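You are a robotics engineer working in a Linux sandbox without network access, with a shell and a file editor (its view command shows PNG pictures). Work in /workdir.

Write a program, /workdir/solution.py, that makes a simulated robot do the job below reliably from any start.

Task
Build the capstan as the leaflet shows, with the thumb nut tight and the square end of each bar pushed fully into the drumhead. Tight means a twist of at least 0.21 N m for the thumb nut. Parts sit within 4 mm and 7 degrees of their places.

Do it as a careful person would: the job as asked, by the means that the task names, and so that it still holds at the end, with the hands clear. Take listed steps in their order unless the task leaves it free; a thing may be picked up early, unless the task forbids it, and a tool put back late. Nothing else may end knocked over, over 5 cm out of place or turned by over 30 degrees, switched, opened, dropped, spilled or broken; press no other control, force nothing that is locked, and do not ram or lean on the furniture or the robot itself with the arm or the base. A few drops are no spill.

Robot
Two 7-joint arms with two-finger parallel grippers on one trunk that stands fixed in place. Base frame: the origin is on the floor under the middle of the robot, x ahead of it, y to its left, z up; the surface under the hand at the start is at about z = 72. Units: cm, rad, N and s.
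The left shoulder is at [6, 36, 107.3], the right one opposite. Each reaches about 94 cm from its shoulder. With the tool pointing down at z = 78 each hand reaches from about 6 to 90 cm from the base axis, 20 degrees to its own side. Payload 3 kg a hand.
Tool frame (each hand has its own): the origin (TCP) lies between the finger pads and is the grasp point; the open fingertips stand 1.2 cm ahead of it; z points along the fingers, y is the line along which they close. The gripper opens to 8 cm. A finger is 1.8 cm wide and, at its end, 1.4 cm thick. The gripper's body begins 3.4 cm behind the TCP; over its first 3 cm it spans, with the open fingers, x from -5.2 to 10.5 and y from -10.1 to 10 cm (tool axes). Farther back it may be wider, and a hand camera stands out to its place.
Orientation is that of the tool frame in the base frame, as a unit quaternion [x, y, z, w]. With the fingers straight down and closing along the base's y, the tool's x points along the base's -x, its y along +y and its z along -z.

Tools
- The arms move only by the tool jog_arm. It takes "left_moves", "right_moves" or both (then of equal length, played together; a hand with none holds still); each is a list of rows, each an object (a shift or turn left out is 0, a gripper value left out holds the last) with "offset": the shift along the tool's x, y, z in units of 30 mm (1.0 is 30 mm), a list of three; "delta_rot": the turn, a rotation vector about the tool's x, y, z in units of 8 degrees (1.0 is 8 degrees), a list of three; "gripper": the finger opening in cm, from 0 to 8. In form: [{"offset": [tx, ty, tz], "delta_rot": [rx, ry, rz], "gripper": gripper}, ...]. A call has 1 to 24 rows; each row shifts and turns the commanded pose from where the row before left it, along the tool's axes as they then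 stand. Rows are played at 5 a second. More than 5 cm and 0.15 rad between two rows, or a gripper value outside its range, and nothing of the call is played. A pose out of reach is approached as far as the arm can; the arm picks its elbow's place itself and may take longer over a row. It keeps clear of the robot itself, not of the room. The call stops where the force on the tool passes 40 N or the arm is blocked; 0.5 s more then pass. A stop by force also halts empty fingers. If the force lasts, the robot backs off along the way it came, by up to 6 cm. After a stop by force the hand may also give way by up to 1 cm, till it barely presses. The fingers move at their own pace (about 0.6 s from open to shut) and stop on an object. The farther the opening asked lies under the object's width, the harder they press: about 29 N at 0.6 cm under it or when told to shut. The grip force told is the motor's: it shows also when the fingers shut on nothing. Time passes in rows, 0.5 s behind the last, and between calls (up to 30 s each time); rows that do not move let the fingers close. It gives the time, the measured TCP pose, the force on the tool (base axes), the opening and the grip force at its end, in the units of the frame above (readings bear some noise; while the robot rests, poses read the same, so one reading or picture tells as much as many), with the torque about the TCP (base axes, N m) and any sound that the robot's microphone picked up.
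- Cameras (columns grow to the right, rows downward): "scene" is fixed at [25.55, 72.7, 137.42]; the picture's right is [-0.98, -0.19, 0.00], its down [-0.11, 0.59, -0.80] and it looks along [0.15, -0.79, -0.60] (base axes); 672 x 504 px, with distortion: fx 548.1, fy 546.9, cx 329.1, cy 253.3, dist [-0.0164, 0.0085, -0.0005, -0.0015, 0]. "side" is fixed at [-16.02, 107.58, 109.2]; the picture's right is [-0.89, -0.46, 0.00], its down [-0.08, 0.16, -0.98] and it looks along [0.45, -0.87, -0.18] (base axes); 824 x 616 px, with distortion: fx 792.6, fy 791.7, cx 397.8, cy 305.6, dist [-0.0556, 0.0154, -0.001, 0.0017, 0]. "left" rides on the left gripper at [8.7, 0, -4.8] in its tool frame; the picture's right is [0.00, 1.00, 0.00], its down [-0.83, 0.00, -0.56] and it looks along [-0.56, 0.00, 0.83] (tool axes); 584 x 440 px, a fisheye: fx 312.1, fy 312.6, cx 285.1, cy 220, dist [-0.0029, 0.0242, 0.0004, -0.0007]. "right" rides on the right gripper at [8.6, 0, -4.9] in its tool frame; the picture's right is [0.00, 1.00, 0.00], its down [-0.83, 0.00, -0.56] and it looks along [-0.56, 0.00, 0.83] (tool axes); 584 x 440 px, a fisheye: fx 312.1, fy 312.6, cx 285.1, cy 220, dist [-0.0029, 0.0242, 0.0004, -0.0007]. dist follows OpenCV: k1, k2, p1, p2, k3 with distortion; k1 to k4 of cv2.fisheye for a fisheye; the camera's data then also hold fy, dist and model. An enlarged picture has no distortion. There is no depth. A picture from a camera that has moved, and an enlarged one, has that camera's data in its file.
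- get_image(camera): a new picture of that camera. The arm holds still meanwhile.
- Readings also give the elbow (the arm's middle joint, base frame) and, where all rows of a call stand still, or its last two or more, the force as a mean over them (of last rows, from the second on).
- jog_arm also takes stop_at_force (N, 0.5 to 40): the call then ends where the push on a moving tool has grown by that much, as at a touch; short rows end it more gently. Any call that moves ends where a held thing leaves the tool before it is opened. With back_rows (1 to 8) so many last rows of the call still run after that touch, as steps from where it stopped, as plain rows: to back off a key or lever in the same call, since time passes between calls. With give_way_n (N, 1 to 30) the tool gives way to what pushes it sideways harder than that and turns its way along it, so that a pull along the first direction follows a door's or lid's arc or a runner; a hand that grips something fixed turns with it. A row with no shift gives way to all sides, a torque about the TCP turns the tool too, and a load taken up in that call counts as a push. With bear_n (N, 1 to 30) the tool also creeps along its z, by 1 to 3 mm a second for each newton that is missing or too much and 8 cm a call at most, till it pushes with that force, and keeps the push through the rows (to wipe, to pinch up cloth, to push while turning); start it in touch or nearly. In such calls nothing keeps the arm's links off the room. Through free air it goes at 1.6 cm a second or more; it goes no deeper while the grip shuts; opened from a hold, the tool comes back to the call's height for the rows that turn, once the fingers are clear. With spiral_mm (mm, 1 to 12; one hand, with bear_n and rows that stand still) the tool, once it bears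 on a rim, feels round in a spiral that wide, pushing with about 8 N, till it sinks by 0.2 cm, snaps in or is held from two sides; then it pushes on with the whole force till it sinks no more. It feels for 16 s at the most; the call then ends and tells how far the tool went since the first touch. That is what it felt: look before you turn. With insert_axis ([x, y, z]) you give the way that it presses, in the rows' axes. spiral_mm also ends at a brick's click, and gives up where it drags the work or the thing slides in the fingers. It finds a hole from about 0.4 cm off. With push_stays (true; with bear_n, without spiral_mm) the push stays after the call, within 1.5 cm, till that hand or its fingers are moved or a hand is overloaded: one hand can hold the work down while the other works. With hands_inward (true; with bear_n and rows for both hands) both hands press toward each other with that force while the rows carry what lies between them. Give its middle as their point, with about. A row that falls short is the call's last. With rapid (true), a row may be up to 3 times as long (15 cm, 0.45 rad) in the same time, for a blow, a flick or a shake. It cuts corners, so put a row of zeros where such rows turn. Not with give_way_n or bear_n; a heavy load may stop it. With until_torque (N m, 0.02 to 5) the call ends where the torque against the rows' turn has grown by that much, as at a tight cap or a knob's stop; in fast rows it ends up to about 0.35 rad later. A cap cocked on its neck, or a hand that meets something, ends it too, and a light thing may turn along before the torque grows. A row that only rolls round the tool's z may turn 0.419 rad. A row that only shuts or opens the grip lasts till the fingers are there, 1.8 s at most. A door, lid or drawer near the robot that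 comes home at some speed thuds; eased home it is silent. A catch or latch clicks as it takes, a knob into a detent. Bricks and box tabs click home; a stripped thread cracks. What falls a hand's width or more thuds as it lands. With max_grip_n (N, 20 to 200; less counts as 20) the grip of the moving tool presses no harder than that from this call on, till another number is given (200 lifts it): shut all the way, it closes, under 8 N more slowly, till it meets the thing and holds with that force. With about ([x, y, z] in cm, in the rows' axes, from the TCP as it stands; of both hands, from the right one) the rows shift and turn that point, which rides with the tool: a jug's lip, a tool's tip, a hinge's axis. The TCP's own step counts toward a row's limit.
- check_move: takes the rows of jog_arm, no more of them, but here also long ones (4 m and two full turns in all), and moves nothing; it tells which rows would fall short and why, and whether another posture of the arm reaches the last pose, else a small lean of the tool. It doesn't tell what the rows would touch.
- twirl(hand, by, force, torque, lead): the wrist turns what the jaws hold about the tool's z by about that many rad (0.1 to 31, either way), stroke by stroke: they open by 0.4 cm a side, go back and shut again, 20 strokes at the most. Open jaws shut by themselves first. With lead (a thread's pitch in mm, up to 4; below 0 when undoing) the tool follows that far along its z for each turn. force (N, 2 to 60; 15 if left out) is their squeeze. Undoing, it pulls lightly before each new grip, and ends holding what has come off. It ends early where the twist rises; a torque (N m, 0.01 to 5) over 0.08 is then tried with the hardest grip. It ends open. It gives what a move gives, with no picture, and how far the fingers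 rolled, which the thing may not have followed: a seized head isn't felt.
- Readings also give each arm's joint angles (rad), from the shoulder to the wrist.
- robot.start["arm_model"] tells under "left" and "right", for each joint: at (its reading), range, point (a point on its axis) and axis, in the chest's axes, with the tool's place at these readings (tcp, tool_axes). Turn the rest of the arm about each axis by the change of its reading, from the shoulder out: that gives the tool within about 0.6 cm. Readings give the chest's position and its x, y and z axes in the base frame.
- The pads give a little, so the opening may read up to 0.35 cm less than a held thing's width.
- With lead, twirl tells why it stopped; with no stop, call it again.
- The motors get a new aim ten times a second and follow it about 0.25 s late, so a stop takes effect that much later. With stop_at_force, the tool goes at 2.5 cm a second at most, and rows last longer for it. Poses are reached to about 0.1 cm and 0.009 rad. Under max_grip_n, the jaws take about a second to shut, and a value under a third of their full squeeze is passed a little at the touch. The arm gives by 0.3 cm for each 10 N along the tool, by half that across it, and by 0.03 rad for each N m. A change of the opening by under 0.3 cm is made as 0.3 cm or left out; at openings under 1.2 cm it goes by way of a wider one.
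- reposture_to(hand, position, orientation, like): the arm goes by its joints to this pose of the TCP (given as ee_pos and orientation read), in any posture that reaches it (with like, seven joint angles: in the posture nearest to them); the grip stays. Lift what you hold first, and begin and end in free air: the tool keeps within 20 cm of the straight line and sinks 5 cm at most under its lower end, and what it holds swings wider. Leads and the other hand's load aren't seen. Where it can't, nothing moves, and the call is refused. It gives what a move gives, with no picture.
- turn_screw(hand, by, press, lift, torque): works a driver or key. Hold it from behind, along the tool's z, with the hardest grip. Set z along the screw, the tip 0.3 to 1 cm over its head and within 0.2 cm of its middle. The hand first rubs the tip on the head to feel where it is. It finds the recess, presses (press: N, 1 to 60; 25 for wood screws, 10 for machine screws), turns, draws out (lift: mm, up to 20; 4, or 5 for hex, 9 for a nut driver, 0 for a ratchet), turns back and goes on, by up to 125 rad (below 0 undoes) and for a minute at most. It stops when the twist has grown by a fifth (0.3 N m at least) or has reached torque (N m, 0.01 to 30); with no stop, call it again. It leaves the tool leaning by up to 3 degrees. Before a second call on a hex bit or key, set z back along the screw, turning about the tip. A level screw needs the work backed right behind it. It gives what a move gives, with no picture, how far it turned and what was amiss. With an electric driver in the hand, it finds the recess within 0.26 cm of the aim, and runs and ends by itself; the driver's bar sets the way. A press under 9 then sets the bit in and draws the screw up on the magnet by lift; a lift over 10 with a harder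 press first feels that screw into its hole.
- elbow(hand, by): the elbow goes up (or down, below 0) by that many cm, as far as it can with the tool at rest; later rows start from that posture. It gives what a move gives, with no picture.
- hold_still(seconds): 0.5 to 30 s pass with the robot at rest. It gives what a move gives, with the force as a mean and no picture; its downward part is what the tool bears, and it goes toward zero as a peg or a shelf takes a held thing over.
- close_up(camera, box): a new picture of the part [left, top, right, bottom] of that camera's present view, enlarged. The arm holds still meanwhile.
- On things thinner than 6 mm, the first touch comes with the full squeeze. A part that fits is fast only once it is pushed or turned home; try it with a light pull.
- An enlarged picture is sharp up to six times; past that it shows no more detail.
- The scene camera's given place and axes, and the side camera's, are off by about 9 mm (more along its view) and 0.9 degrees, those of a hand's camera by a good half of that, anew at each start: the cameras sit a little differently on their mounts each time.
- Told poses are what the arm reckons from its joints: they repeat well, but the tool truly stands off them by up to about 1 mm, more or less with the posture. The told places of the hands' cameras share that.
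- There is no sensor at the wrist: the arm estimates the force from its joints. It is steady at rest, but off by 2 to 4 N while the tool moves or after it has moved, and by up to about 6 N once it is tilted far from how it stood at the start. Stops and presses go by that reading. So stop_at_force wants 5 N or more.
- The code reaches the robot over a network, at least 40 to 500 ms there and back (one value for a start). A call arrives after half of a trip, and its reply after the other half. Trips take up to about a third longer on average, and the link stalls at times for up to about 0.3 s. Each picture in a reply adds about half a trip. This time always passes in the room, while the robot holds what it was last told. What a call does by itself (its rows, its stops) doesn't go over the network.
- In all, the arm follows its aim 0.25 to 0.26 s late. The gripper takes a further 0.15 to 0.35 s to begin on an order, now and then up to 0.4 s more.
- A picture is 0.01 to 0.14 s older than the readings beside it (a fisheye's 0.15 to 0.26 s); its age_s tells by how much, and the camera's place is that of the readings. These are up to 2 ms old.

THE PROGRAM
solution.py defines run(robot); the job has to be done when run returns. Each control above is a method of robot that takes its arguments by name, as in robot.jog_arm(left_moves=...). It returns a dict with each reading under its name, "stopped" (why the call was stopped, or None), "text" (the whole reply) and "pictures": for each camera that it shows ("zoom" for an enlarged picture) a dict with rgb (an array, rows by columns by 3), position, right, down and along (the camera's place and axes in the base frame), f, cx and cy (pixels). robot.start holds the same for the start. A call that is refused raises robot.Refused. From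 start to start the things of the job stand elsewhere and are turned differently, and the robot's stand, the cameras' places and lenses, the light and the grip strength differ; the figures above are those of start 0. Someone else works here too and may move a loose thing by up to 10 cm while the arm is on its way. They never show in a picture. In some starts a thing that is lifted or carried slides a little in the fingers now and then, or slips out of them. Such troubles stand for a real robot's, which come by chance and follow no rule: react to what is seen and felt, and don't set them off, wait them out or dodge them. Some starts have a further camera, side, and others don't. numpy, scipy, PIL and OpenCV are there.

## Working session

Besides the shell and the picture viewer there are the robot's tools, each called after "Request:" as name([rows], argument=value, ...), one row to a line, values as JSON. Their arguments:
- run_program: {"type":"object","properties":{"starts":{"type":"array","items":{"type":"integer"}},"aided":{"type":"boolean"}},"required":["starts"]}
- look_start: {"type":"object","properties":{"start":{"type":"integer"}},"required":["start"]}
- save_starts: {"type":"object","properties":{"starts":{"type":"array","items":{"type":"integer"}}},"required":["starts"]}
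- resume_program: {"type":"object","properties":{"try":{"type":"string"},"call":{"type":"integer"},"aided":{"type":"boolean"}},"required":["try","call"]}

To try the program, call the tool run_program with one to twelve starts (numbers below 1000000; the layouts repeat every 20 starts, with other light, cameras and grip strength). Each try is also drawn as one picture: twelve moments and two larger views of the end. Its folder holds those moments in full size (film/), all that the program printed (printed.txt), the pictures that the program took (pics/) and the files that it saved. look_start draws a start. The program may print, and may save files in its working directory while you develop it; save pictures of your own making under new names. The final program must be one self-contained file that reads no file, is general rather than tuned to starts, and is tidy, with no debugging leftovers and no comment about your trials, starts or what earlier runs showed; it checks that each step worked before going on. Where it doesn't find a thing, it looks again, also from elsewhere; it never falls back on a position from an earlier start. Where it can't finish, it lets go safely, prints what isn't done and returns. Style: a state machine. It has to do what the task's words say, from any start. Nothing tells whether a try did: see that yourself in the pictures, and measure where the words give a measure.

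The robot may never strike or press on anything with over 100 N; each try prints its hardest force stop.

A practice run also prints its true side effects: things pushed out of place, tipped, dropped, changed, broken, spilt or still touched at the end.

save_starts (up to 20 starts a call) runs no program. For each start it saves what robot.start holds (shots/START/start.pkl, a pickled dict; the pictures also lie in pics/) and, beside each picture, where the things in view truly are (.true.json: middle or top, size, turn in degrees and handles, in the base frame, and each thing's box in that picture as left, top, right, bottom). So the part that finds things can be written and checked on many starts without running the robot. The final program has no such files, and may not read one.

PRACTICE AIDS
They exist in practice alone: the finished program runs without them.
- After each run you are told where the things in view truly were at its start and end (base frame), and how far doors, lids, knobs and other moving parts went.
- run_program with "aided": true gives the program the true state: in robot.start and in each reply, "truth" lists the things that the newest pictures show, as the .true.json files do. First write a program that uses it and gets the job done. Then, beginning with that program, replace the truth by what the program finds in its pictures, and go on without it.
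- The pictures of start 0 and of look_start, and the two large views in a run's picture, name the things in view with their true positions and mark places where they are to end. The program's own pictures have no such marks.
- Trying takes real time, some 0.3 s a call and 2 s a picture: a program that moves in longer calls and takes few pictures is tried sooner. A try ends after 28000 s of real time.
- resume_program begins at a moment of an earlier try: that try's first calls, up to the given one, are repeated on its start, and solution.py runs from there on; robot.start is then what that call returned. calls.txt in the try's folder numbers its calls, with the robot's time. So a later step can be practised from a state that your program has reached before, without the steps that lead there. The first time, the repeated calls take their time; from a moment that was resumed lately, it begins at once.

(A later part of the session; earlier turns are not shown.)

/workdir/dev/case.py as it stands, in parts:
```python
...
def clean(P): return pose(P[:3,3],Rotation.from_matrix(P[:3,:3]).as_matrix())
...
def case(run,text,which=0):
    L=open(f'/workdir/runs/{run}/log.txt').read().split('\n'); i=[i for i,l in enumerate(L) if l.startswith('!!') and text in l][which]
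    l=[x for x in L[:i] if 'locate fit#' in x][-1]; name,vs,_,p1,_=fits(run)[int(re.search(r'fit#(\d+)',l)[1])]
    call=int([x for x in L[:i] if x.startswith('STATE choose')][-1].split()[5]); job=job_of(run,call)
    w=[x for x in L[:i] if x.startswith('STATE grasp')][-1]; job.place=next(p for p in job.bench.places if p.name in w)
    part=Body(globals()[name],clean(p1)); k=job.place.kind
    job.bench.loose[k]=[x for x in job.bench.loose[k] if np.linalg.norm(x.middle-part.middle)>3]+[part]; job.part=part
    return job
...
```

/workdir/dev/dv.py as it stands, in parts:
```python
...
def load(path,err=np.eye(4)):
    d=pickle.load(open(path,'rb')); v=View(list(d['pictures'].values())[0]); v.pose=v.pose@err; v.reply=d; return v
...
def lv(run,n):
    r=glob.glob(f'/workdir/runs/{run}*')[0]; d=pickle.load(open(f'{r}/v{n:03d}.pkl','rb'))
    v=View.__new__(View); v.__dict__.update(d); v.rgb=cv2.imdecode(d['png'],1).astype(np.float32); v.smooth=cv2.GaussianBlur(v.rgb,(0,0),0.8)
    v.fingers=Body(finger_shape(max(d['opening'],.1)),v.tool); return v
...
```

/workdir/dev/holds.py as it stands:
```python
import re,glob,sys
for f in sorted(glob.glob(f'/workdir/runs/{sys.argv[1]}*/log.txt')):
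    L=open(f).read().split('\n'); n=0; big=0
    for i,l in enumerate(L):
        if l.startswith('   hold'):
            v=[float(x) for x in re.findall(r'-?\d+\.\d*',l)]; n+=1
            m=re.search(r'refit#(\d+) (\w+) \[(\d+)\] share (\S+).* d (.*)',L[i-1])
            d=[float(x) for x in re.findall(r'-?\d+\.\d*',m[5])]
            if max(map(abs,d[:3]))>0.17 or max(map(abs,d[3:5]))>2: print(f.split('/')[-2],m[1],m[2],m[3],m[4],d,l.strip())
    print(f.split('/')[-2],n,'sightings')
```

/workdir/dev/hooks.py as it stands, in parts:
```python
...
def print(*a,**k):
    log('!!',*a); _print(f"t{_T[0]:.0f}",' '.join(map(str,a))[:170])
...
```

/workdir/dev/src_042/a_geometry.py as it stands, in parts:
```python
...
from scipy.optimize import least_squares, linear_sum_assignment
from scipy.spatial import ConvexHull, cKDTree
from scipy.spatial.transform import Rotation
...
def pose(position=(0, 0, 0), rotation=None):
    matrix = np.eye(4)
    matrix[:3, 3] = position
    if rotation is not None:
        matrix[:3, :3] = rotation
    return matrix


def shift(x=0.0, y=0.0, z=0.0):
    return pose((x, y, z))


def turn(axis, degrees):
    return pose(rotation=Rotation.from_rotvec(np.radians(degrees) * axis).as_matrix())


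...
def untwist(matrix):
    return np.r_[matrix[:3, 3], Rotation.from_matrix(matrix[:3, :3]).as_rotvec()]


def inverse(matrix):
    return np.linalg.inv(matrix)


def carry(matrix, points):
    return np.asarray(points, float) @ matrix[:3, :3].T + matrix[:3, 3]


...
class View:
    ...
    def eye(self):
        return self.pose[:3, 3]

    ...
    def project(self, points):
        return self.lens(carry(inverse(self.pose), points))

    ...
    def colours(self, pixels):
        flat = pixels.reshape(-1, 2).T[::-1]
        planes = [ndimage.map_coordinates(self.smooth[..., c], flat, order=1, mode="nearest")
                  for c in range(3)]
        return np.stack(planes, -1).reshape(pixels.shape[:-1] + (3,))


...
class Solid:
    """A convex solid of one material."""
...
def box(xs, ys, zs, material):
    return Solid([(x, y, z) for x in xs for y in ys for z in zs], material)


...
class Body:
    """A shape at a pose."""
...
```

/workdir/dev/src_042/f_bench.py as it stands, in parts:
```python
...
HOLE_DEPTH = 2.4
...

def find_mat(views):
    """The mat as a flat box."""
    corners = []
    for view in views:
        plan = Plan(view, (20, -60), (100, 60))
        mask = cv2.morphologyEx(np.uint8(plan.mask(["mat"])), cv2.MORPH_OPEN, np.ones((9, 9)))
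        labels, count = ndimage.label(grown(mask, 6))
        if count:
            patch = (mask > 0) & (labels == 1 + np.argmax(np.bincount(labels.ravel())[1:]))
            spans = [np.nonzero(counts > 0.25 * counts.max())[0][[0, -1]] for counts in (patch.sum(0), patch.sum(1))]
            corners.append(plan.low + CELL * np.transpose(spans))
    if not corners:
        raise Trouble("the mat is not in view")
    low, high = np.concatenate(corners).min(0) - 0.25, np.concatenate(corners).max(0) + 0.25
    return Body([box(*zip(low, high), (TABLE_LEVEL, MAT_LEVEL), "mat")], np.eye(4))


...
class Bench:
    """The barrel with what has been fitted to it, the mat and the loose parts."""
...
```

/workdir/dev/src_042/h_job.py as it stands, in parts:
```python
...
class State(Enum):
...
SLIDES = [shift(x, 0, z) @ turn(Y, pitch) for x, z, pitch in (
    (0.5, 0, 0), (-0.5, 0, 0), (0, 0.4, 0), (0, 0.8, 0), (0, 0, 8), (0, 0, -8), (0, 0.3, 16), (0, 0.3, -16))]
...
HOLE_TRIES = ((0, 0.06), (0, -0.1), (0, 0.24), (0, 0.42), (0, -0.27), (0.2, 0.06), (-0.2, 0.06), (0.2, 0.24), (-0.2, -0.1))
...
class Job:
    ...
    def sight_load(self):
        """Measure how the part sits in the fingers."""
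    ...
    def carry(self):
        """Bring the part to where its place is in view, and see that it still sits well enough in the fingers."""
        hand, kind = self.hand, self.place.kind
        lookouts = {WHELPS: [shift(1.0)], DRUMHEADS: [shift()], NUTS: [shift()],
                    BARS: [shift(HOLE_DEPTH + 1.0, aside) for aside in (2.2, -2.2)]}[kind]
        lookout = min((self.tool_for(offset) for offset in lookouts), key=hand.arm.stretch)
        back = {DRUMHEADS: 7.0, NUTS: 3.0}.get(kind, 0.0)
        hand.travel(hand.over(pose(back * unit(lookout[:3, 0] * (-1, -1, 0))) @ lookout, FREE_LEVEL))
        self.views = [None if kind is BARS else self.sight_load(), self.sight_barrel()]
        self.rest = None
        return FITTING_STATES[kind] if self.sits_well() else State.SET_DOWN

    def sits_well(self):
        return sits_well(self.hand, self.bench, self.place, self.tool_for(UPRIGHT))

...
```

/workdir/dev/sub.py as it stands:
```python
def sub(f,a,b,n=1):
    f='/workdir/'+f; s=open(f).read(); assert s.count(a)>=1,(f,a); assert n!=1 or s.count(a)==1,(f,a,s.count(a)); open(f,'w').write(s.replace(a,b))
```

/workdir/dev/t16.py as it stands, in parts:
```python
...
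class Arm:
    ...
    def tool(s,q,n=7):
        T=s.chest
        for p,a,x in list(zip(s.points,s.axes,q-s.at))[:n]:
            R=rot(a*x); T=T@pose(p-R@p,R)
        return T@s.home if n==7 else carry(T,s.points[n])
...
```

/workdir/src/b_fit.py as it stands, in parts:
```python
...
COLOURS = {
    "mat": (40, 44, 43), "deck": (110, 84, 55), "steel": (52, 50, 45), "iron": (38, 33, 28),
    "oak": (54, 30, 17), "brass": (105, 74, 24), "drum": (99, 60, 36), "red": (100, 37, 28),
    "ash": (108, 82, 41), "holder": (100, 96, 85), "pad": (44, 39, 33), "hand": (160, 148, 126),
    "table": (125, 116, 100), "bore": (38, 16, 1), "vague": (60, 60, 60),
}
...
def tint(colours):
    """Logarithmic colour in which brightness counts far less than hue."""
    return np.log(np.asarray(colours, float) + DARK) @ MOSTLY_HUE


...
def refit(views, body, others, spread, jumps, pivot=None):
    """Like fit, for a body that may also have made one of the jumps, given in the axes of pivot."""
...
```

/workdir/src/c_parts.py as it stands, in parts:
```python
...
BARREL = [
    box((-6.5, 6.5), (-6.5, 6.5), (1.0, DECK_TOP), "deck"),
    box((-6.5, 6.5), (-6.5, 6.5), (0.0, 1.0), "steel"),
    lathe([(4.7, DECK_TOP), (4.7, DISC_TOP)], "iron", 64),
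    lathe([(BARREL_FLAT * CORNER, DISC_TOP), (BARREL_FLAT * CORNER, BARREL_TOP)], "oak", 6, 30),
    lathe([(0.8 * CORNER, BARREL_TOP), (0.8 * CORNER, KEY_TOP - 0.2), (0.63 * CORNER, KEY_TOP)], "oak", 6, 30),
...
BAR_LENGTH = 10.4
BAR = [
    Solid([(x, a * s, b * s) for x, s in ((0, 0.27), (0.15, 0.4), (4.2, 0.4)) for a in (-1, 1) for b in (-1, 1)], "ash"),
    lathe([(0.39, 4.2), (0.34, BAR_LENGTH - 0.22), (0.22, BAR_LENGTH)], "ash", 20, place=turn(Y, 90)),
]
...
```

View /workdir/m1.png

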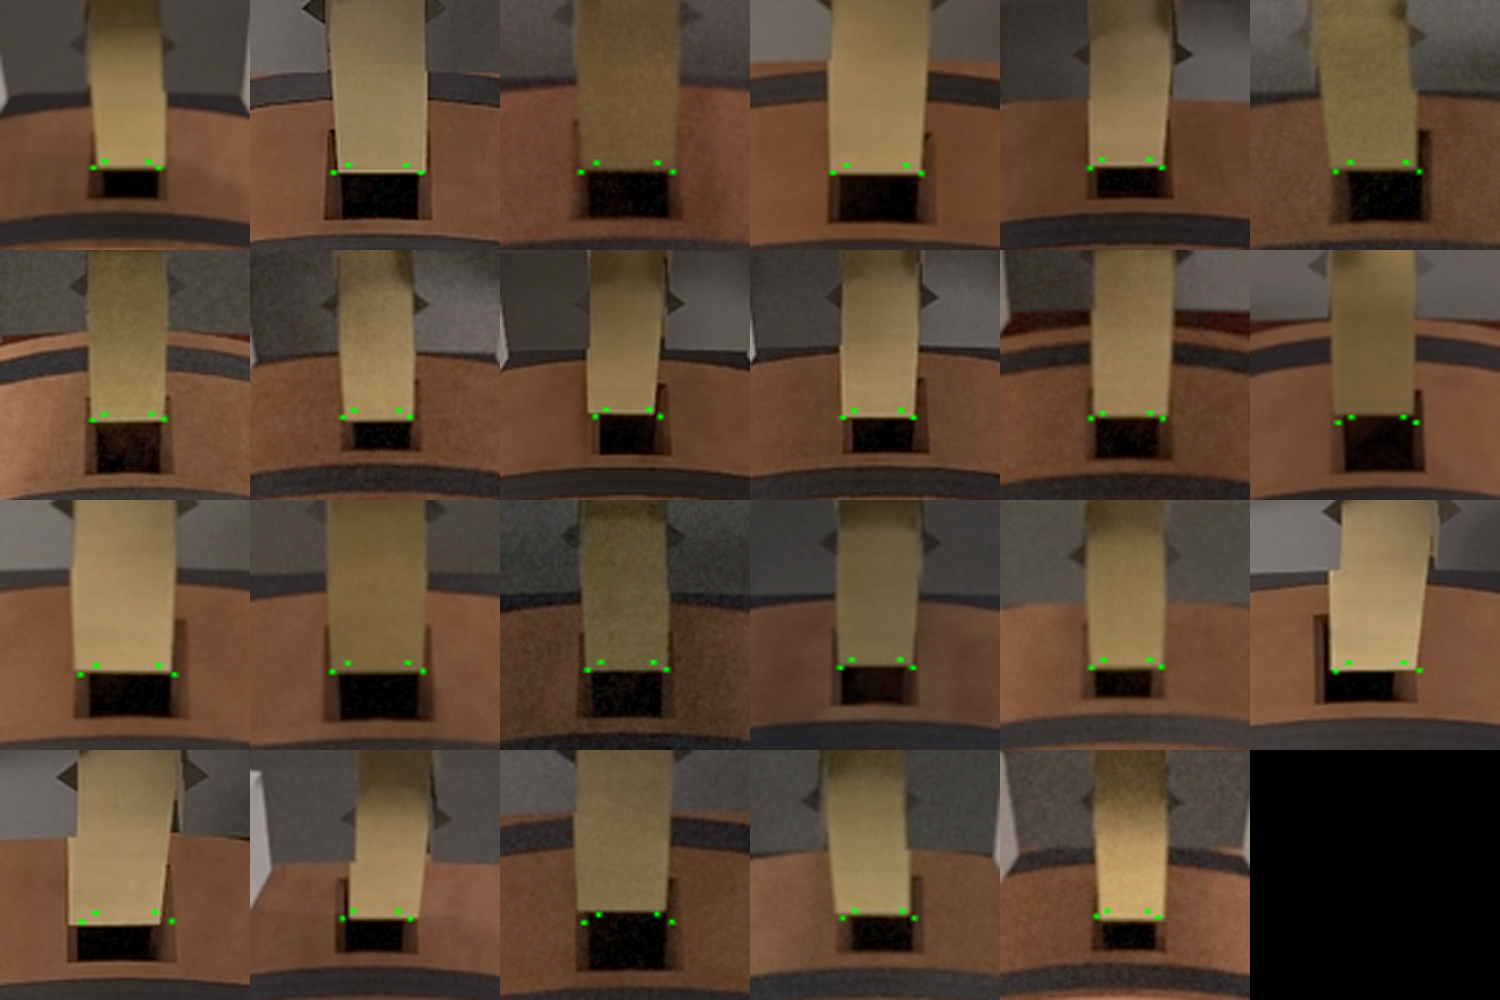

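```bash
cd /workdir && ls runs | cut -d_ -f1 | sort | uniq -c | awk '$1>3{print $2}' | tr '\n' ' '; for r in $(ls runs | cut -d_ -f1 | sort | uniq -c | awk '$1>3{print $2}'); do python3 dev/holds.py $r 2>/dev/null | grep -v sightings; done | cut -c1-170
```

```text
026 029 031 032 036 042 031_start20 103 BAR 99 0.31 [-0.06, 0.03, -0.36, 0.1, -0.0, 0.1] hold [-0.03 -0.06 -0.3 ] [-0.3  0.1  0.2]
031_start23 27 WHELP 36 0.82 [0.09, -0.04, -0.37, -0.0, -0.6, 0.1] hold [ 0.12  0.02 -0.38] [ 0.1 -0.8  0.1]
031_start23 47 WHELP 54 0.66 [0.01, 0.03, -0.32, 0.2, 0.1, 0.1] hold [-0.04 -0.02 -0.24] [-0.2 -0.1 -0.1]
031_start23 119 BAR 105 0.41 [0.08, 0.01, -0.53, 0.0, -7.7, -0.1] hold [ 0.07  0.03 -0.57] [-0.3 -7.7 -0.3]
031_start23 143 BAR 125 0.46 [-0.48, 0.0, 0.05, -0.0, -0.9, -0.1] hold [-0.43  0.03 -0.58] [-0.3 -9.6 -0.2]
031_start25 192 BAR 167 0.36 [-0.04, -0.01, -0.4, 0.0, -0.0, 0.5] hold [-0.12 -0.08 -0.37] [-0.3 -0.   0.7]
031_start25 197 BAR 171 0.44 [0.14, 0.01, -0.57, -0.0, -7.7, 0.4] hold [ 0.02 -0.08 -0.94] [-0.3 -7.8  1.1]
031_start25 202 BAR 175 0.43 [0.14, -0.0, -0.54, -0.1, -7.7, 0.0] hold [ 0.23 -0.08 -1.45] [ -0.4 -15.5   1.1]
031_start25 209 BAR 181 0.42 [-0.48, 0.02, 0.12, -0.1, -0.3, -0.3] hold [-0.26 -0.07 -1.46] [ -0.4 -15.8   0.8]
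031_start26 25 WHELP 31 0.77 [0.05, 0.0, -0.45, 0.1, 0.1, -0.0] hold [ 0.07 -0.03 -0.5 ] [-0.1  0.   0.3]
031_start26 70 WHELP 68 0.49 [0.52, 0.02, -0.04, 0.2, -0.1, 0.1] hold [0.5  0.   0.09] [0.1 0.3 0.3]
031_start26 92 WHELP 84 0.70 [0.24, -0.04, 0.02, -0.5, -1.2, -0.3] hold [ 0.41 -0.03  0.02] [-0.2 -1.7 -0.1]
031_start26 104 WHELP 96 0.70 [-0.27, 0.09, 0.02, 0.4, -1.2, 0.0] hold [-0.26  0.1  -0.03] [ 0.3 -1.1  0.1]
031_start26 116 WHELP 108 0.52 [-0.5, 0.06, 0.18, 0.2, 0.2, -0.1] hold [-0.44  0.09  0.28] [0.1 0.3 0.1]
031_start26 120 WHELP 112 0.74 [0.38, -0.05, -0.01, -0.3, 0.4, -0.2] hold [-0.06  0.03  0.26] [-0.2  0.6 -0.1]
031_start26 122 WHELP 114 0.42 [-0.39, 0.05, 0.01, 0.1, -0.4, -0.1] hold [-0.46  0.09  0.27] [-0.   0.2 -0.2]
031_start26 126 WHELP 118 0.74 [0.32, -0.04, 0.01, -0.0, 0.9, 0.1] hold [-0.14  0.05  0.28] [-0.   1.1 -0.1]
031_start26 142 WHELP 134 0.84 [-0.04, -0.02, -0.32, -0.2, 0.2, -0.1] hold [ 0.03 -0.   -0.29] [ 0.1 -0.  -0. ]
031_start26 156 WHELP 148 0.84 [-0.25, 0.03, -0.25, 0.2, 1.3, 0.1] hold [-0.28  0.03 -0.24] [ 0.   2.  -0.2]
031_start27 70 DRUMHEAD 70 0.66 [-0.05, -0.02, -0.25, -0.6, -0.3, -0.0] hold [-0.06  0.04 -0.28] [-0.3 -0.1  0.3]
031_start27 94 BAR 90 0.30 [0.01, 0.05, -0.84, 0.1, -0.0, -0.1] hold [-0.   -0.06 -0.79] [-0.1  0.   0.2]
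031_start27 99 BAR 94 0.32 [0.11, -0.01, -0.58, 0.0, -8.2, 0.3] hold [ 0.11 -0.07 -1.37] [-0.1 -8.1  0.5]
031_start30 29 WHELP 38 0.85 [0.08, 0.01, -0.28, 0.1, -1.0, 0.1] hold [ 0.1  -0.01 -0.32] [-0.2 -1.4  0.1]
031_start30 86 BAR 84 0.65 [0.01, -0.01, -0.37, 0.0, -1.8, 0.2] hold [ 0.03  0.01 -0.41] [-0.3 -2.   0. ]
031_start31 144 BAR 127 0.67 [-0.04, -0.03, 0.49, -0.0, 5.7, 0.3] hold [ 0.03 -0.02  0.51] [-0.2  6.8  0.2]
031_start32 27 WHELP 36 0.91 [0.05, 0.07, -0.32, 0.1, -0.8, 0.0] hold [ 0.04 -0.02 -0.33] [-0.1 -1.   0. ]
031_start39 168 BAR 141 0.62 [0.52, -0.0, 0.05, 0.0, -0.8, 0.1] hold [0.55 0.02 0.01] [ 0.2 -1.   0.1]
031_start39 205 BAR 175 0.73 [-0.48, -0.0, -0.01, -0.0, -0.3, 0.0] hold [0.02 0.02 0.21] [0.2 2.8 0. ]
032_start43 122 WHELP 109 0.79 [-0.02, -0.05, -0.28, -0.2, 0.1, -0.2] hold [-0.06 -0.03 -0.28] [-0.   0.2 -0.1]
032_start44 70 WHELP 71 0.67 [0.03, -0.02, -0.06, 0.0, 2.4, 0.0] hold [ 0.02 -0.01 -0.05] [-0.1  2.3  0.4]
036_start47 104 BAR 97 0.72 [0.01, 0.02, -0.34, 0.0, -1.3, 0.1] hold [ 0.04  0.04 -0.4 ] [ 0.2 -1.5 -0. ]
036_start48 27 WHELP 36 0.85 [-0.05, -0.04, -0.3, 0.2, 0.2, 0.1] hold [ 0.01  0.   -0.29] [ 0.1 -0.2 -0.1]
036_start48 86 WHELP 82 0.85 [0.05, -0.02, -0.15, 0.2, 2.2, 0.1] hold [ 0.1   0.01 -0.18] [0.1 1.7 0.2]
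036_start48 92 WHELP 88 0.79 [-0.05, -0.03, -0.31, 0.1, 0.4, 0.1] hold [-0.07 -0.   -0.27] [0.1 0.3 0.1]
036_start48 108 DRUMHEAD 98 0.81 [-0.03, -0.03, -0.26, -0.1, -0.2, -0.1] hold [-0.03 -0.03 -0.32] [-0.  -0.1 -0.3]
036_start48 134 NUT 120 0.33 [0.26, -0.31, 0.0, 0.9, 0.8, -0.0] hold [ 0.26 -0.26 -0.01] [1.  1.2 0.1]
036_start49 144 NUT 136 0.71 [-0.12, -0.05, -0.25, 0.2, -0.5, -0.0] hold [-0.06 -0.01 -0.3 ] [ 0.4 -0.5 -0. ]
036_start49 146 NUT 138 0.71 [0.01, -0.0, -0.24, -0.1, 0.2, 0.0] hold [-0.04 -0.01 -0.54] [ 0.2 -0.3  0. ]
036_start50 56 WHELP 62 0.67 [0.07, -0.0, -0.31, -0.0, -0.4, -0.0] hold [ 0.13 -0.01 -0.34] [ 0.  -0.5  0.2]
036_start53 9 WHELP 19 0.74 [-0.14, -0.01, -0.21, 0.3, 0.8, 0.1] hold [-0.18 -0.01 -0.19] [0.1 0.7 0.3]
036_start53 11 WHELP 21 0.83 [0.22, 0.01, 0.2, 0.2, -0.6, -0.1] hold [0.04 0.   0.  ] [0.2 0.1 0.2]
036_start53 70 DRUMHEAD 69 0.77 [-0.02, -0.05, -0.25, -0.0, 0.0, 0.0] hold [ 0.04 -0.01 -0.2 ] [-0.1  0.  -0.1]
036_start57 27 WHELP 36 0.63 [-0.09, 0.01, -0.37, 0.1, 0.2, 0.0] hold [-0.17  0.   -0.44] [-0.1  0.5 -0.2]
036_start58 29 WHELP 38 0.61 [0.19, 0.0, -0.32, 0.0, -1.0, -0.0] hold [ 0.16  0.   -0.33] [-0.2 -1.   0.3]
042_start60 106 BAR 97 0.70 [-0.05, 0.04, -0.47, 0.0, -2.4, -0.0] hold [-0.04  0.05 -0.52] [ 0.  -2.3 -0.4]
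042_start60 117 BAR 106 0.85 [0.04, -0.04, 0.49, -0.0, 2.6, 0.3] hold [-0.01  0.01 -0.06] [-0.  -0.  -0.2]
042_start61 9 WHELP 20 0.85 [0.04, 0.1, -0.31, -0.1, -0.8, -0.1] hold [ 0.07 -0.   -0.3 ] [-0.3 -0.9  0.1]
042_start61 36 WHELP 44 0.70 [-0.01, 0.02, -0.31, 0.0, 0.1, -0.0] hold [-0.05  0.01 -0.39] [-0.2  0.1  0.2]
042_start62 27 WHELP 36 0.83 [0.13, 0.11, -0.36, 0.0, -1.2, -0.1] hold [ 0.19 -0.02 -0.34] [-0.3 -1.1  0.1]
042_start62 70 DRUMHEAD 70 0.72 [0.01, -0.04, -0.19, -0.1, 0.1, -0.0] hold [-0.01 -0.02 -0.25] [ 0.1 -0.1 -0.1]
042_start62 100 NUT 99 0.36 [-0.17, -0.13, -0.06, -6.0, 6.0, -0.0] hold [-0.2  -0.17 -0.05] [-6.   6.   0.2]
042_start62 102 NUT 101 0.36 [0.2, 0.18, 0.04, 5.8, -5.9, 0.0] hold [ 0.    0.01 -0.05] [-0.2  0.2  0.2]
042_start62 156 NUT 155 0.35 [0.02, 0.1, 0.42, -0.1, -0.4, -0.0] hold [-0.   -0.    0.36] [ 0.1 -0.3  0. ]
042_start73 49 WHELP 57 0.70 [0.05, 0.06, -0.38, 0.1, -0.7, 0.0] hold [ 0.04 -0.   -0.34] [-0.1 -0.9  0.1]
```

```bash
cd /workdir && cat > dev/t56.py <<'E'
exec(open('/workdir/dev/case.py').read())
cases=[c for c in pickle.load(open('/workdir/dev/barcases.pkl','rb')) if not (c['run']=='042_start60' and c['n'] in (99,103))]
mode=sys.argv[1]; step=int(sys.argv[2])
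cases=[c for i,c in enumerate(cases) if i%step==0 or c['tries']>3]
MOUTH=[box((HOLE_DEPTH-0.1,HOLE_DEPTH+0.01),(-0.52,0.52),(-0.42,0.42),'dark')]
COLOURS['dark']=(8,5,5)
out=[]
for c in cases:
    v=lv(c['run'],c['n']); b=Bench(Body(BARREL,np.eye(4)),Body([Solid(c['mat'],'mat')],np.eye(4)))
    around=[v.fingers,*(Body(globals()[n],clean(p)) for n,p in c['things']),*b.surround,Body(MOUTH,c['seat'])]
    row=[]
    for J in (np.eye(4),shift(0,0,-0.35),shift(0,0,0.35),turn(Y,5)):
        part=Body(BAR,v.tool@J@inverse(v.tool)@c['p0'])
        if 'w' in mode: share=refit([v],part,around,(0.15,0.12,0.15,0.5,2,0.7),SLIDES,v.tool)
        if 't' in mode:
            tip=Body(BAR[:1],part.pose)
            share=refit([v],tip,around,(0,0,0,0,1.5,0.5),[turn(Y,p) for p in (-4,-2,2,4)],part.pose@shift(BAR_LENGTH)); part.pose=tip.pose
        if 'z' in mode:
            tip=Body(BAR[:1],part.pose)
            share=refit([v],tip,around,(0,0.1,0.25,0,0,0),[shift(z=z) for z in (-0.35,0.35,-0.7)]); part.pose=tip.pose
        d=untwist(inverse(c['p0'])@part.pose); row+=[d[2],share]
    out.append(row)
    if max(abs(x) for x in row[::2])>0.2: print(c['run'],c['n'],np.round(row,2),flush=True)
out=np.array(out); print(mode,len(out),'mean',out.mean(0),'rms',np.sqrt((out[:,::2]**2).mean(0)),'bad',(abs(out[:,::2])>0.2).sum(0))
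E
python3 dev/t56.py wt 4 > /tmp/a.txt 2>&1 & python3 dev/t56.py z 4 > /tmp/b.txt 2>&1; wait; tail -20 /tmp/a.txt; echo; tail -20 /tmp/b.txt
```

```text
036_start54 85 [ 0.01  0.49  0.01  0.48  0.    0.53 -0.33  0.  ]
036_start54 109 [-0.05  0.   -0.43  0.   -0.34  0.   -0.66  0.  ]
036_start55 97 [ 0.53  0.24  0.37  0.   -0.3   0.   -0.62  0.  ]
036_start56 85 [-0.02  0.   -0.02  0.   -0.34  0.   -0.66  0.  ]
036_start56 109 [ 0.01  0.    0.01  0.   -0.35  0.    0.06  0.  ]
036_start57 97 [-0.08  0.   -0.39  0.   -0.37  0.   -0.7   0.  ]
042_start59 97 [-0.02  0.   -0.02  0.   -0.32  0.   -0.01  0.45]
042_start60 97 [-0.42  0.    0.02  0.   -0.31  0.   -0.71  0.  ]
042_start60 124 [-0.    0.45 -0.01  0.45 -0.3   0.   -0.27  0.  ]
042_start61 98 [-0.01  0.   -0.48  0.   -0.29  0.   -0.33  0.  ]
042_start61 122 [ 0.04  0.    0.34  0.   -0.33  0.   -0.27  0.  ]
042_start63 103 [-0.02  0.48 -0.02  0.48 -0.02  0.48 -0.21  0.  ]
042_start64 91 [ 0.04  0.    0.04  0.   -0.41  0.    0.24  0.  ]
042_start64 122 [-0.06  0.   -0.06  0.   -0.31  0.    0.23  0.  ]
042_start68 91 [ 0.03  0.54  0.03  0.54 -0.34  0.    0.05  0.46]
042_start68 115 [-0.02  0.   -0.02  0.   -0.31  0.   -0.68  0.  ]
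042_start69 107 [-0.04  0.   -0.04  0.   -0.32  0.   -0.29  0.  ]
042_start73 96 [ 0.    0.55  0.38  0.   -0.29  0.    0.02  0.48]
042_start73 127 [-0.1   0.   -0.11  0.   -0.31  0.   -0.67  0.  ]
wt 36 mean [-0.022  0.257 -0.025  0.221 -0.223  0.18  -0.234  0.191] rms [0.139 0.214 0.269 0.395] bad [ 3  9 24 20]

036_start56 85 [ 0.    0.    0.55  0.29 -0.35  0.   -0.34  0.  ]
036_start56 109 [ 0.    0.    0.43  0.   -0.35  0.   -0.34  0.  ]
036_start57 97 [ 0.    0.    0.35  0.   -0.35  0.   -0.34  0.  ]
042_start59 97 [-0.02  0.    0.44  0.   -0.35  0.   -0.39  0.  ]
042_start60 97 [ 0.03  0.    0.55  0.3  -0.35  0.   -0.38  0.  ]
042_start60 124 [ 0.01  0.48  0.01  0.48  0.01  0.48 -0.36  0.  ]
042_start61 98 [-0.01  0.    0.34  0.   -0.35  0.   -0.34  0.  ]
042_start61 122 [ 0.    0.    0.35  0.   -0.35  0.   -0.33  0.  ]
042_start63 103 [-0.02  0.    0.5   0.   -0.3   0.   -0.04  0.55]
042_start64 91 [ 0.    0.    0.36  0.   -0.35  0.   -0.33  0.  ]
042_start64 122 [ 0.    0.    0.35  0.   -0.35  0.   -0.34  0.  ]
042_start66 91 [-0.05  0.59 -0.05  0.59 -0.05  0.59 -0.31  0.  ]
042_start66 115 [ 0.04  0.44  0.02  0.39 -0.35  0.    0.03  0.48]
042_start67 114 [-0.    0.65 -0.    0.65 -0.    0.65 -0.37  0.  ]
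042_start68 91 [ 0.03  0.54  0.03  0.54  0.03  0.54 -0.35  0.  ]
042_start68 115 [-0.01  0.    0.65  0.41 -0.31  0.   -0.38  0.  ]
042_start69 107 [-0.03  0.    0.35  0.   -0.31  0.   -0.31  0.  ]
042_start73 96 [-0.    0.    0.48  0.   -0.35  0.   -0.33  0.  ]
042_start73 127 [ 0.    0.    0.35  0.   -0.35  0.   -0.34  0.  ]
z 36 mean [ 0.01   0.195  0.282  0.23  -0.238  0.169 -0.275  0.116] rms [0.093 0.354 0.282 0.307] bad [ 1 24 25 28]
```

```bash
cd /workdir && python3 - <<'E'
exec(open('dev/sub.py').read())
sub('src/f_bench.py','''def find_mat(views):''','''def end_rise(view, bar):
    """How far above its place the square end of a bar is: there its top ends in the first sharp edge."""
    rises = np.arange(-0.9, 0.9, 0.02)
    points = [[(0.15, aside, 0.4 + rise) for aside in (-0.15, 0, 0.15)] for rise in rises]
    tints = tint(view.colours(view.project(carry(bar.pose, points))).mean(1))
    sharpness = np.linalg.norm(ndimage.gaussian_filter1d(tints, 3, axis=0, order=1), axis=1)
    edges, _ = find_peaks(sharpness, prominence=0.008)
    return rises[edges[0]] if len(edges) else 0.0


def find_mat(views):''')
sub('src/a_geometry.py','from scipy.spatial import ConvexHull','from scipy.signal import find_peaks\nfrom scipy.spatial import ConvexHull')
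E
cat > dev/t58.py <<'E'
exec(open('/workdir/dev/case.py').read())
cases=pickle.load(open('/workdir/dev/barcases.pkl','rb'))
out=[];pro=[]
for c in cases:
    v=lv(c['run'],c['n']); row=[]
    for dz in (0,0.5,-0.5):
        row.append(end_rise(v,Body(BAR,c['p0']@shift(z=dz)))+dz)
    bar=Body(BAR,c['p0']); rises = np.arange(-1.4, 0.9, 0.02)
    points = [[(0.15, aside, 0.4 + rise) for aside in (-0.15, 0, 0.15)] for rise in rises]
    tints = tint(v.colours(v.project(carry(bar.pose, points))).mean(1))
    sh = np.linalg.norm(ndimage.gaussian_filter1d(tints, 3, axis=0, order=1), axis=1)
    e,p=find_peaks(sh,prominence=0.0); pr=p['prominences']; at=rises[e]-row[0]
    noise=max([0,*pr[at<-0.2]]); sig=max([0,*pr[abs(at)<0.05]]); pro.append((noise,sig))
    out.append(row)
    if max(map(abs,row))>0.15: print(c['run'],c['n'],np.round(row,2),round(noise,4),round(sig,4))
out=np.array(out); print(out.mean(0),out.std(0)); pro=np.array(pro); print(np.sort(pro[:,0])[-8:]*1000,np.sort(pro[:,1])[:8]*1000)
E
python3 dev/t58.py
```

```text
036_start47 97 [ 0.    0.   -1.34] 0.0082 0.1498
036_start47 103 [ 0.04  0.04 -1.3 ] 0.0116 0.1717
036_start50 103 [ 0.1  0.1 -1.1] 0.0111 0.171
036_start52 97 [ 0.02  0.02 -1.3 ] 0.0085 0.1922
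036_start52 103 [ 0.    0.   -1.34] 0.0152 0.1076
036_start52 109 [ 0.02  0.02 -1.32] 0.0132 0.1532
036_start52 115 [-0.02 -0.02 -1.28] 0.0126 0.1574
036_start53 106 [-0.78  0.04 -1.22] 0.0172 0
036_start53 112 [ 0.02  0.02 -1.22] 0.0098 0.1461
036_start53 118 [ 0.02  0.02 -1.04] 0.0145 0.1381
036_start54 91 [-0.02 -0.02 -1.26] 0.0111 0.1962
036_start54 109 [-0.02 -0.02 -1.24] 0.0116 0.1666
036_start55 91 [ 0.02  0.02 -1.34] 0.0089 0.1356
036_start55 109 [ 0.02  0.02 -1.3 ] 0.0105 0.1692
036_start55 115 [ 0.04  0.04 -1.14] 0.0111 0.171
036_start56 103 [ 0.04  0.04 -0.92] 0.0098 0.1648
036_start56 109 [ 0.04  0.04 -0.96] 0.0086 0.1577
042_start59 109 [ 0.04  0.04 -1.2 ] 0.0126 0.1878
042_start60 99 [ 0.5   0.5  -1.02] 0.0117 0.0795
042_start60 103 [ 0.48  0.48 -1.02] 0.0119 0.0828
042_start61 98 [ 0.02  0.02 -1.26] 0.0126 0.1461
042_start61 104 [ 0.1  0.1 -1.3] 0.011 0.1579
042_start61 116 [ 0.    0.   -1.06] 0.0114 0.1528
042_start65 89 [-0.04 -0.04 -1.32] 0.0102 0.1756
042_start65 101 [ 0.08  0.08 -1.3 ] 0.0091 0.1523
042_start65 113 [ 0.04  0.04 -1.3 ] 0.0121 0.1883
042_start66 97 [ 0.02  0.02 -1.14] 0.0139 0.1761
042_start67 102 [ 0.02  0.02 -1.2 ] 0.0096 0.1477
042_start67 114 [ 0.04  0.04 -1.18] 0.0143 0.1881
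042_start67 120 [ 0.06  0.06 -1.08] 0.0154 0.1573
042_start67 126 [ 0.08  0.08 -1.32] 0.0083 0.1894
042_start68 91 [-0.54  0.06 -0.54] 0.0034 0.0085
042_start69 113 [ 0.1   0.1  -1.28] 0.0111 0.1723
042_start73 108 [ 0.08  0.08 -1.28] 0.0104 0.1847
[ 0.017  0.028 -0.287] [0.108 0.068 0.531]
[12.649 13.229 13.948 14.326 14.533 15.221 15.416 17.236] [  0.      8.461  79.549  82.815  87.161 104.675 107.572 109.471]
```

```bash
cd /workdir && python3 - <<'E'
exec(open('dev/sub.py').read())
sub('src/f_bench.py','prominence=0.008','prominence=0.04')
sub('src/f_bench.py','''"""How far above its place the square end of a bar is: there its top ends in the first sharp edge."""''','''"""How far the square end of a bar is above where it is thought to be, by the first sharp edge along its top."""''')
sub('src/h_job.py','''        self.sight_load()
        if not self.sits_well():
            return State.SET_DOWN
        for aside, up in HOLE_TRIES:''','''        pitch = np.degrees(end_rise(self.sight_load(), hand.held) / BAR_LENGTH)
        hand.load.pose = hand.load.pose @ shift(BAR_LENGTH) @ turn(Y, pitch) @ shift(-BAR_LENGTH)
        if not self.sits_well():
            return State.SET_DOWN
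        for aside, up in HOLE_TRIES:''')
E
python3 dev/t58.py | tail -5; cat dev/hooks.py | head -120; printf '042_start62 282 9\n042_start60 419 12\n' > dev/resume.txt; dev/build.sh dev/hooks.py dev/res.py; ls runs/042_start60/state_4*
```

```text
042_start60 99 [ 0.5  0.5 -0.5] 0.0117 0.0795
042_start60 103 [ 0.48  0.48 -0.5 ] 0.0119 0.0828
[0.028 0.028 0.013] [0.068 0.068 0.073]
[12.649 13.229 13.948 14.326 14.533 15.221 15.416 17.236] [ 79.549  82.815  87.161 104.675 107.572 109.471 113.081 115.572]

# ---- development hooks ----
import pickle as _pk, time as _time
def stance_angles(tool): return Rotation.from_matrix((tool @ DOWN)[:3, :3]).as_euler('ZXY', degrees=True)
np.set_printoptions(precision=2, suppress=True, linewidth=200)
_print=print; _LOG=open('log.txt','a')
def log(*a): _print(*a,file=_LOG,flush=True)
def print(*a,**k):
    log('!!',*a); _print(f"t{_T[0]:.0f}",' '.join(map(str,a))[:170])
_N=[0]; _C=[0]; _T0=_time.time(); _T=[0]
_look=Hand.look
def _look2(self,points=None):
    v=_look(self,points); _C[0]+=1; _N[0]+=1; v.n=_N[0]
    d={k:x for k,x in v.__dict__.items() if k not in('smooth','rgb','fingers')}; d['opening']=self.opening; d['side']=self.side; d['t']=self.readings['t']
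    d['png']=cv2.imencode('.png',v.rgb.astype(np.uint8))[1]
    _pk.dump(d,open(f'v{v.n:03d}.pkl','wb')); log(f'  look v{v.n:03d}',self.side,'wide' if points is None else 'zoom'); return v
Hand.look=_look2
_call=Hand.call
def _call2(self,control,**a):
    r='?'
    try: r=_call(self,control,**a); return r
    finally:
        R=self.readings; s=self.side; _T[0]=R['t']
        if not (r or '').startswith('refused'): _C[0]+=1
        rows=a.get(s+'_moves',[]); opt={k:(np.round(x,2).tolist() if isinstance(x,(list,float)) else x) for k,x in a.items() if 'moves' not in k and k not in('hand','position','orientation','like')}
        log(f"    t{R['t']} #{_C[0]} {s[0]} {control[:5]} {len(rows)} {opt if opt else ''} p{self.pose[:3,3]} a{stance_angles(self.pose).round(1)} F{self.reading('ft_force').round(0)} M{self.reading('moment')} w{self.opening} g{self.reading('gripper_force'):.0f} j{np.degrees(self.reading('joint angles')).round().astype(int).tolist()}".replace(', ',' '), (r or '').replace('the force on the tool changed by as much as was asked','TOUCH').split('; the comm')[0][:150])
        txt=R.get('text','')
        if control not in('jog_arm','reposture_to') or 'sound' in txt or 'heard' in txt or 'spiral_mm' in a or 'bear_n' in a or r=='?':
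            txt=' | '.join(l for l in txt.split('\n') if l and not l.startswith(('left_','right_','chest','t:')))[:600]
            if txt: log('      TEXT',txt)
Hand.call=_call2
_fit=fit; _F=[]; _Q=[0]
def _name(body): return next((n for n,s in globals().items() if s is body.shape),'?')
_O=[]
def _note(views,body,p0,r,tag='',others=()):
    _O.append([(_name(o),o.pose) for o in others if _name(o)!='?']); _pk.dump(_O,open('others.pkl','wb'))
    _F.append((_name(body),[getattr(v,'n',0) for v in views],p0,body.pose,r)); _pk.dump(_F,open('fits.pkl','wb'))
    d=untwist(inverse(p0)@body.pose)
    log(f'  {tag}fit#{len(_F)-1} {_name(body)} {[getattr(v,"n",0) for v in views]} share {r:.2f} at {body.position} d {d[:3]} {np.degrees(d[3:]).round(1)}')
def fit(views,body,others,spread,reach,pivot=None,**k):
    p0=body.pose; r=_fit(views,body,others,spread,reach,pivot,**k)
    if not _Q[0]: _note(views,body,p0,r,'',others)
    return r
_refit=refit
def refit(views,body,*a,**k):
    p0=body.pose; _Q[0]=1; r=_refit(views,body,*a,**k); _Q[0]=0; _note(views,body,p0,r,'re',a[0]); return r
_locate=locate
def locate(views,*a):
    _Q[0]=1; r,b=_locate(views,*a); _Q[0]=0
    if b: _note(views,b,b.pose,r,'locate ',a[-1]); log('   located',_name(b),b.middle,'yaw',round(heading(b.pose[:3,0])),'up',b.pose[2,:3])
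    return r,b
_hy=hole_yaw
def hole_yaw(*a):
    r=_hy(*a); log('   holes',r); return r
_bf=best_fitting; _bm=best_move
def best_move(*a):
    _Q[0]=1; r=_bm(*a); _Q[0]=0; log('   move',r and (r[0].hand.side,round(r[0].cost,2),r[0].grip.width,r[0].grip.tool[:3,3],r[0].exit,r[1][:3,3],r[1][2,:3])); return r
_bn=best_nudge
def best_nudge(*a):
    r=_bn(*a); log('   nudge',r and (r.hand.side,round(r.cost,2),r.stroke,r.exit)); return r
_br=best_rest
def best_rest(*a):
    _Q[0]=1
    try: r=_br(*a)
    finally: _Q[0]=0
    log('   rest',r[:3,3],r[2,:3]); return r
def best_fitting(*a):
    r=_bf(*a)
    if not _Q[0]: log('   way',r and (round(r.cost,2),r.hand.side,r.grip.tool[:3,3],stance_angles(r.grip.tool),r.exit))
    return r
_ARM=[None]; _ainit=Arm.__init__
def _ainit2(self,start,side): _ARM[0]=start['arm_model']; _ainit(self,start,side)
Arm.__init__=_ainit2
_sl=Job.sight_load
def _sl2(self):
    v=_sl(self); d=untwist(self.hand.grip.tool@self.hand.load.pose); log('   hold',d[:3],np.degrees(d[3:]).round(1)); return v
Job.sight_load=_sl2
_feel=Hand.feel
def _feel2(self,*a):
    r=_feel(self,*a)
    if self.load and _JOB[0].place: log('   gap',_JOB[0].gap())
    return r
Hand.feel=_feel2
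_JOB=[None]
_play=Hand.play
def _play2(self,*a,**k):
    r=_play(self,*a,**k)
    if 'bear_n' in k and self.load: log('   gap',_JOB[0].gap())
    return r
Hand.play=_play2
def _save(self,name):
    b=self.bench
    if b is None: return
    def pb(x): return x and (_name(x),x.pose)
    st=dict(arm=_ARM[0],barrel=b.barrel.pose,mat=b.mat.points,places=[(p.name,p.where,p.filled,p.tight) for p in b.places],stands=[pb(x) for x in b.stands],
            loose={k.name:[pb(x) for x in v] for k,v in b.loose.items()},hands=[(h.mount,h.aim,h.white,{k:v for k,v in h.lens.__dict__.items() if k not in('rgb','smooth')},pb(h.load),h.grip and h.load and (h.grip.tool,h.grip.width)) for h in self.hands],
            t=self.hands[0].readings['t'],place=self.place and self.place.name,hand=self.hands.index(self.hand),clutter=b.clutter[::3],state=name,rest=self.rest,holes=b.hole_sightings,retreat=self.retreat,part=pb(self.part))
    _pk.dump(st,open(f"state_{_C[0]}.pkl",'wb'))
def _wrap(name):
    f=getattr(Job,name)
    def g(self):
        _JOB[0]=self
        log('STATE',name,'t',self.hands[0].readings['t'],'call',_C[0],'real',round(_time.time()-_T0),'cpu',round(_time.process_time()),self.place and self.place.name,self.hand.side, self.part.middle if name=='measure' else '')
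        if name in('choose','measure','carry','recover','set_down','inspect','tighten_nut','check'): _save(self,name)
        r=f(self)
        if name in('survey','search'):
            for kind,bodies in self.bench.loose.items(): bodies and log('  ',kind.name,[(b.middle.round(1).tolist(),round(heading(b.pose[:3,0])),round(float(b.pose[2,2]),1)) for b in bodies])
        if name=='calibrate': log('   mounts',[h.mount[:3,3] for h in self.hands],self.bench.barrel.position,self.bench.bounds)
        return r
    setattr(Job,name,g)
for _s in State: _wrap(_s.name.lower())
def restore(robot,path):
    st=_pk.load(open(path,'rb')); pic=dict(rgb=np.zeros((2,2,3)),right=X,down=Y,along=Z,position=X,f=1,cx=1,cy=1)
    class Fake: start={**robot.start,'arm_model':st['arm'],'pictures':{s:pic for s in('left','right')}}
    job=Job(Fake); _C[0]=int(path.split('_')[-1][:-4])
    mk=lambda x: x and Body(globals()[x[0]],x[1])
    b=job.bench=Bench(Body(BARREL,st['barrel']),Body([Solid(st['mat'],'mat')],np.eye(4)))
    for p in b.places:
        for n,w,f,t in st['places']:
            if n==p.name: p.where,p.filled,p.tight=w,f,t
2269 solution.py
runs/042_start60/state_401.pkl
runs/042_start60/state_403.pkl
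runs/042_start60/state_419.pkl
runs/042_start60/state_455.pkl
runs/042_start60/state_456.pkl
runs/042_start60/state_47.pkl
runs/042_start60/state_487.pkl
runs/042_start60/state_498.pkl
```

Request:
resume_program(try="042_start62", call=282)

```text
start 62: the program ran to its end; ended at 906 s after 225 calls; force stops 0; side effects: none; picture: runs/043_start62/film.png
truly, at the start (base frame, cm): capstan whelp middle [70.5, 18.5, 75.8], turned -90.0 degrees; capstan whelp middle [70.5, 24.0, 75.8], turned -90.0 degrees; capstan whelp middle [64.5, 18.5, 75.8], turned -90.0 degrees; capstan whelp middle [64.5, 24.0, 75.8], turned -90.0 degrees; capstan whelp middle [58.5, 18.5, 75.8], turned -90.0 degrees; capstan whelp middle [58.5, 24.0, 75.8], turned -90.0 degrees; drumhead middle [51.0, 22.5, 74.5], turned -90.0 degrees; capstan bar middle [71.5, -24.0, 74.1], turned -90.0 degrees; capstan bar middle [67.3, -24.0, 74.1], turned -90.0 degrees; capstan bar middle [63.1, -24.0, 74.1], turned -90.0 degrees; capstan bar middle [58.9, -24.0, 74.1], turned -90.0 degrees; capstan bar middle [54.7, -24.0, 74.1], turned -90.0 degrees; capstan bar middle [50.5, -24.0, 74.1], turned -90.0 degrees; thumb nut middle [62.5, 37.7, 72.9], turned 112.0 degrees; capstan barrel middle [64.0, 0.0, 78.7], turned -90.0 degrees; capstan board middle [61.0, 0.0, 72.9], turned -90.0 degrees
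truly, at the end (base frame, cm): capstan whelp middle [66.5, 1.5, 77.4], turned 30.0 degrees; capstan whelp middle [64.0, -2.8, 77.4], turned -90.0 degrees; capstan whelp middle [64.0, 2.9, 77.4], turned 90.0 degrees; capstan whelp middle [66.5, -1.4, 77.4], turned -30.0 degrees; capstan whelp middle [61.5, -1.4, 77.4], turned -150.0 degrees; capstan whelp middle [61.4, 1.5, 77.4], turned 149.0 degrees; drumhead middle [64.0, 0.0, 82.1], turned -90.0 degrees; capstan bar middle [71.5, -24.0, 74.1], turned -90.0 degrees; capstan bar middle [67.3, -24.0, 74.1], turned -90.0 degrees; capstan bar middle [57.8, 3.7, 81.6], turned 149.0 degrees; capstan bar middle [58.9, -24.0, 74.1], turned -90.0 degrees; capstan bar middle [54.7, -24.0, 74.1], turned -90.0 degrees; capstan bar middle [50.5, -24.0, 74.1], turned -90.0 degrees; thumb nut middle [64.0, 0.0, 84.7], turned 140.0 degrees
```

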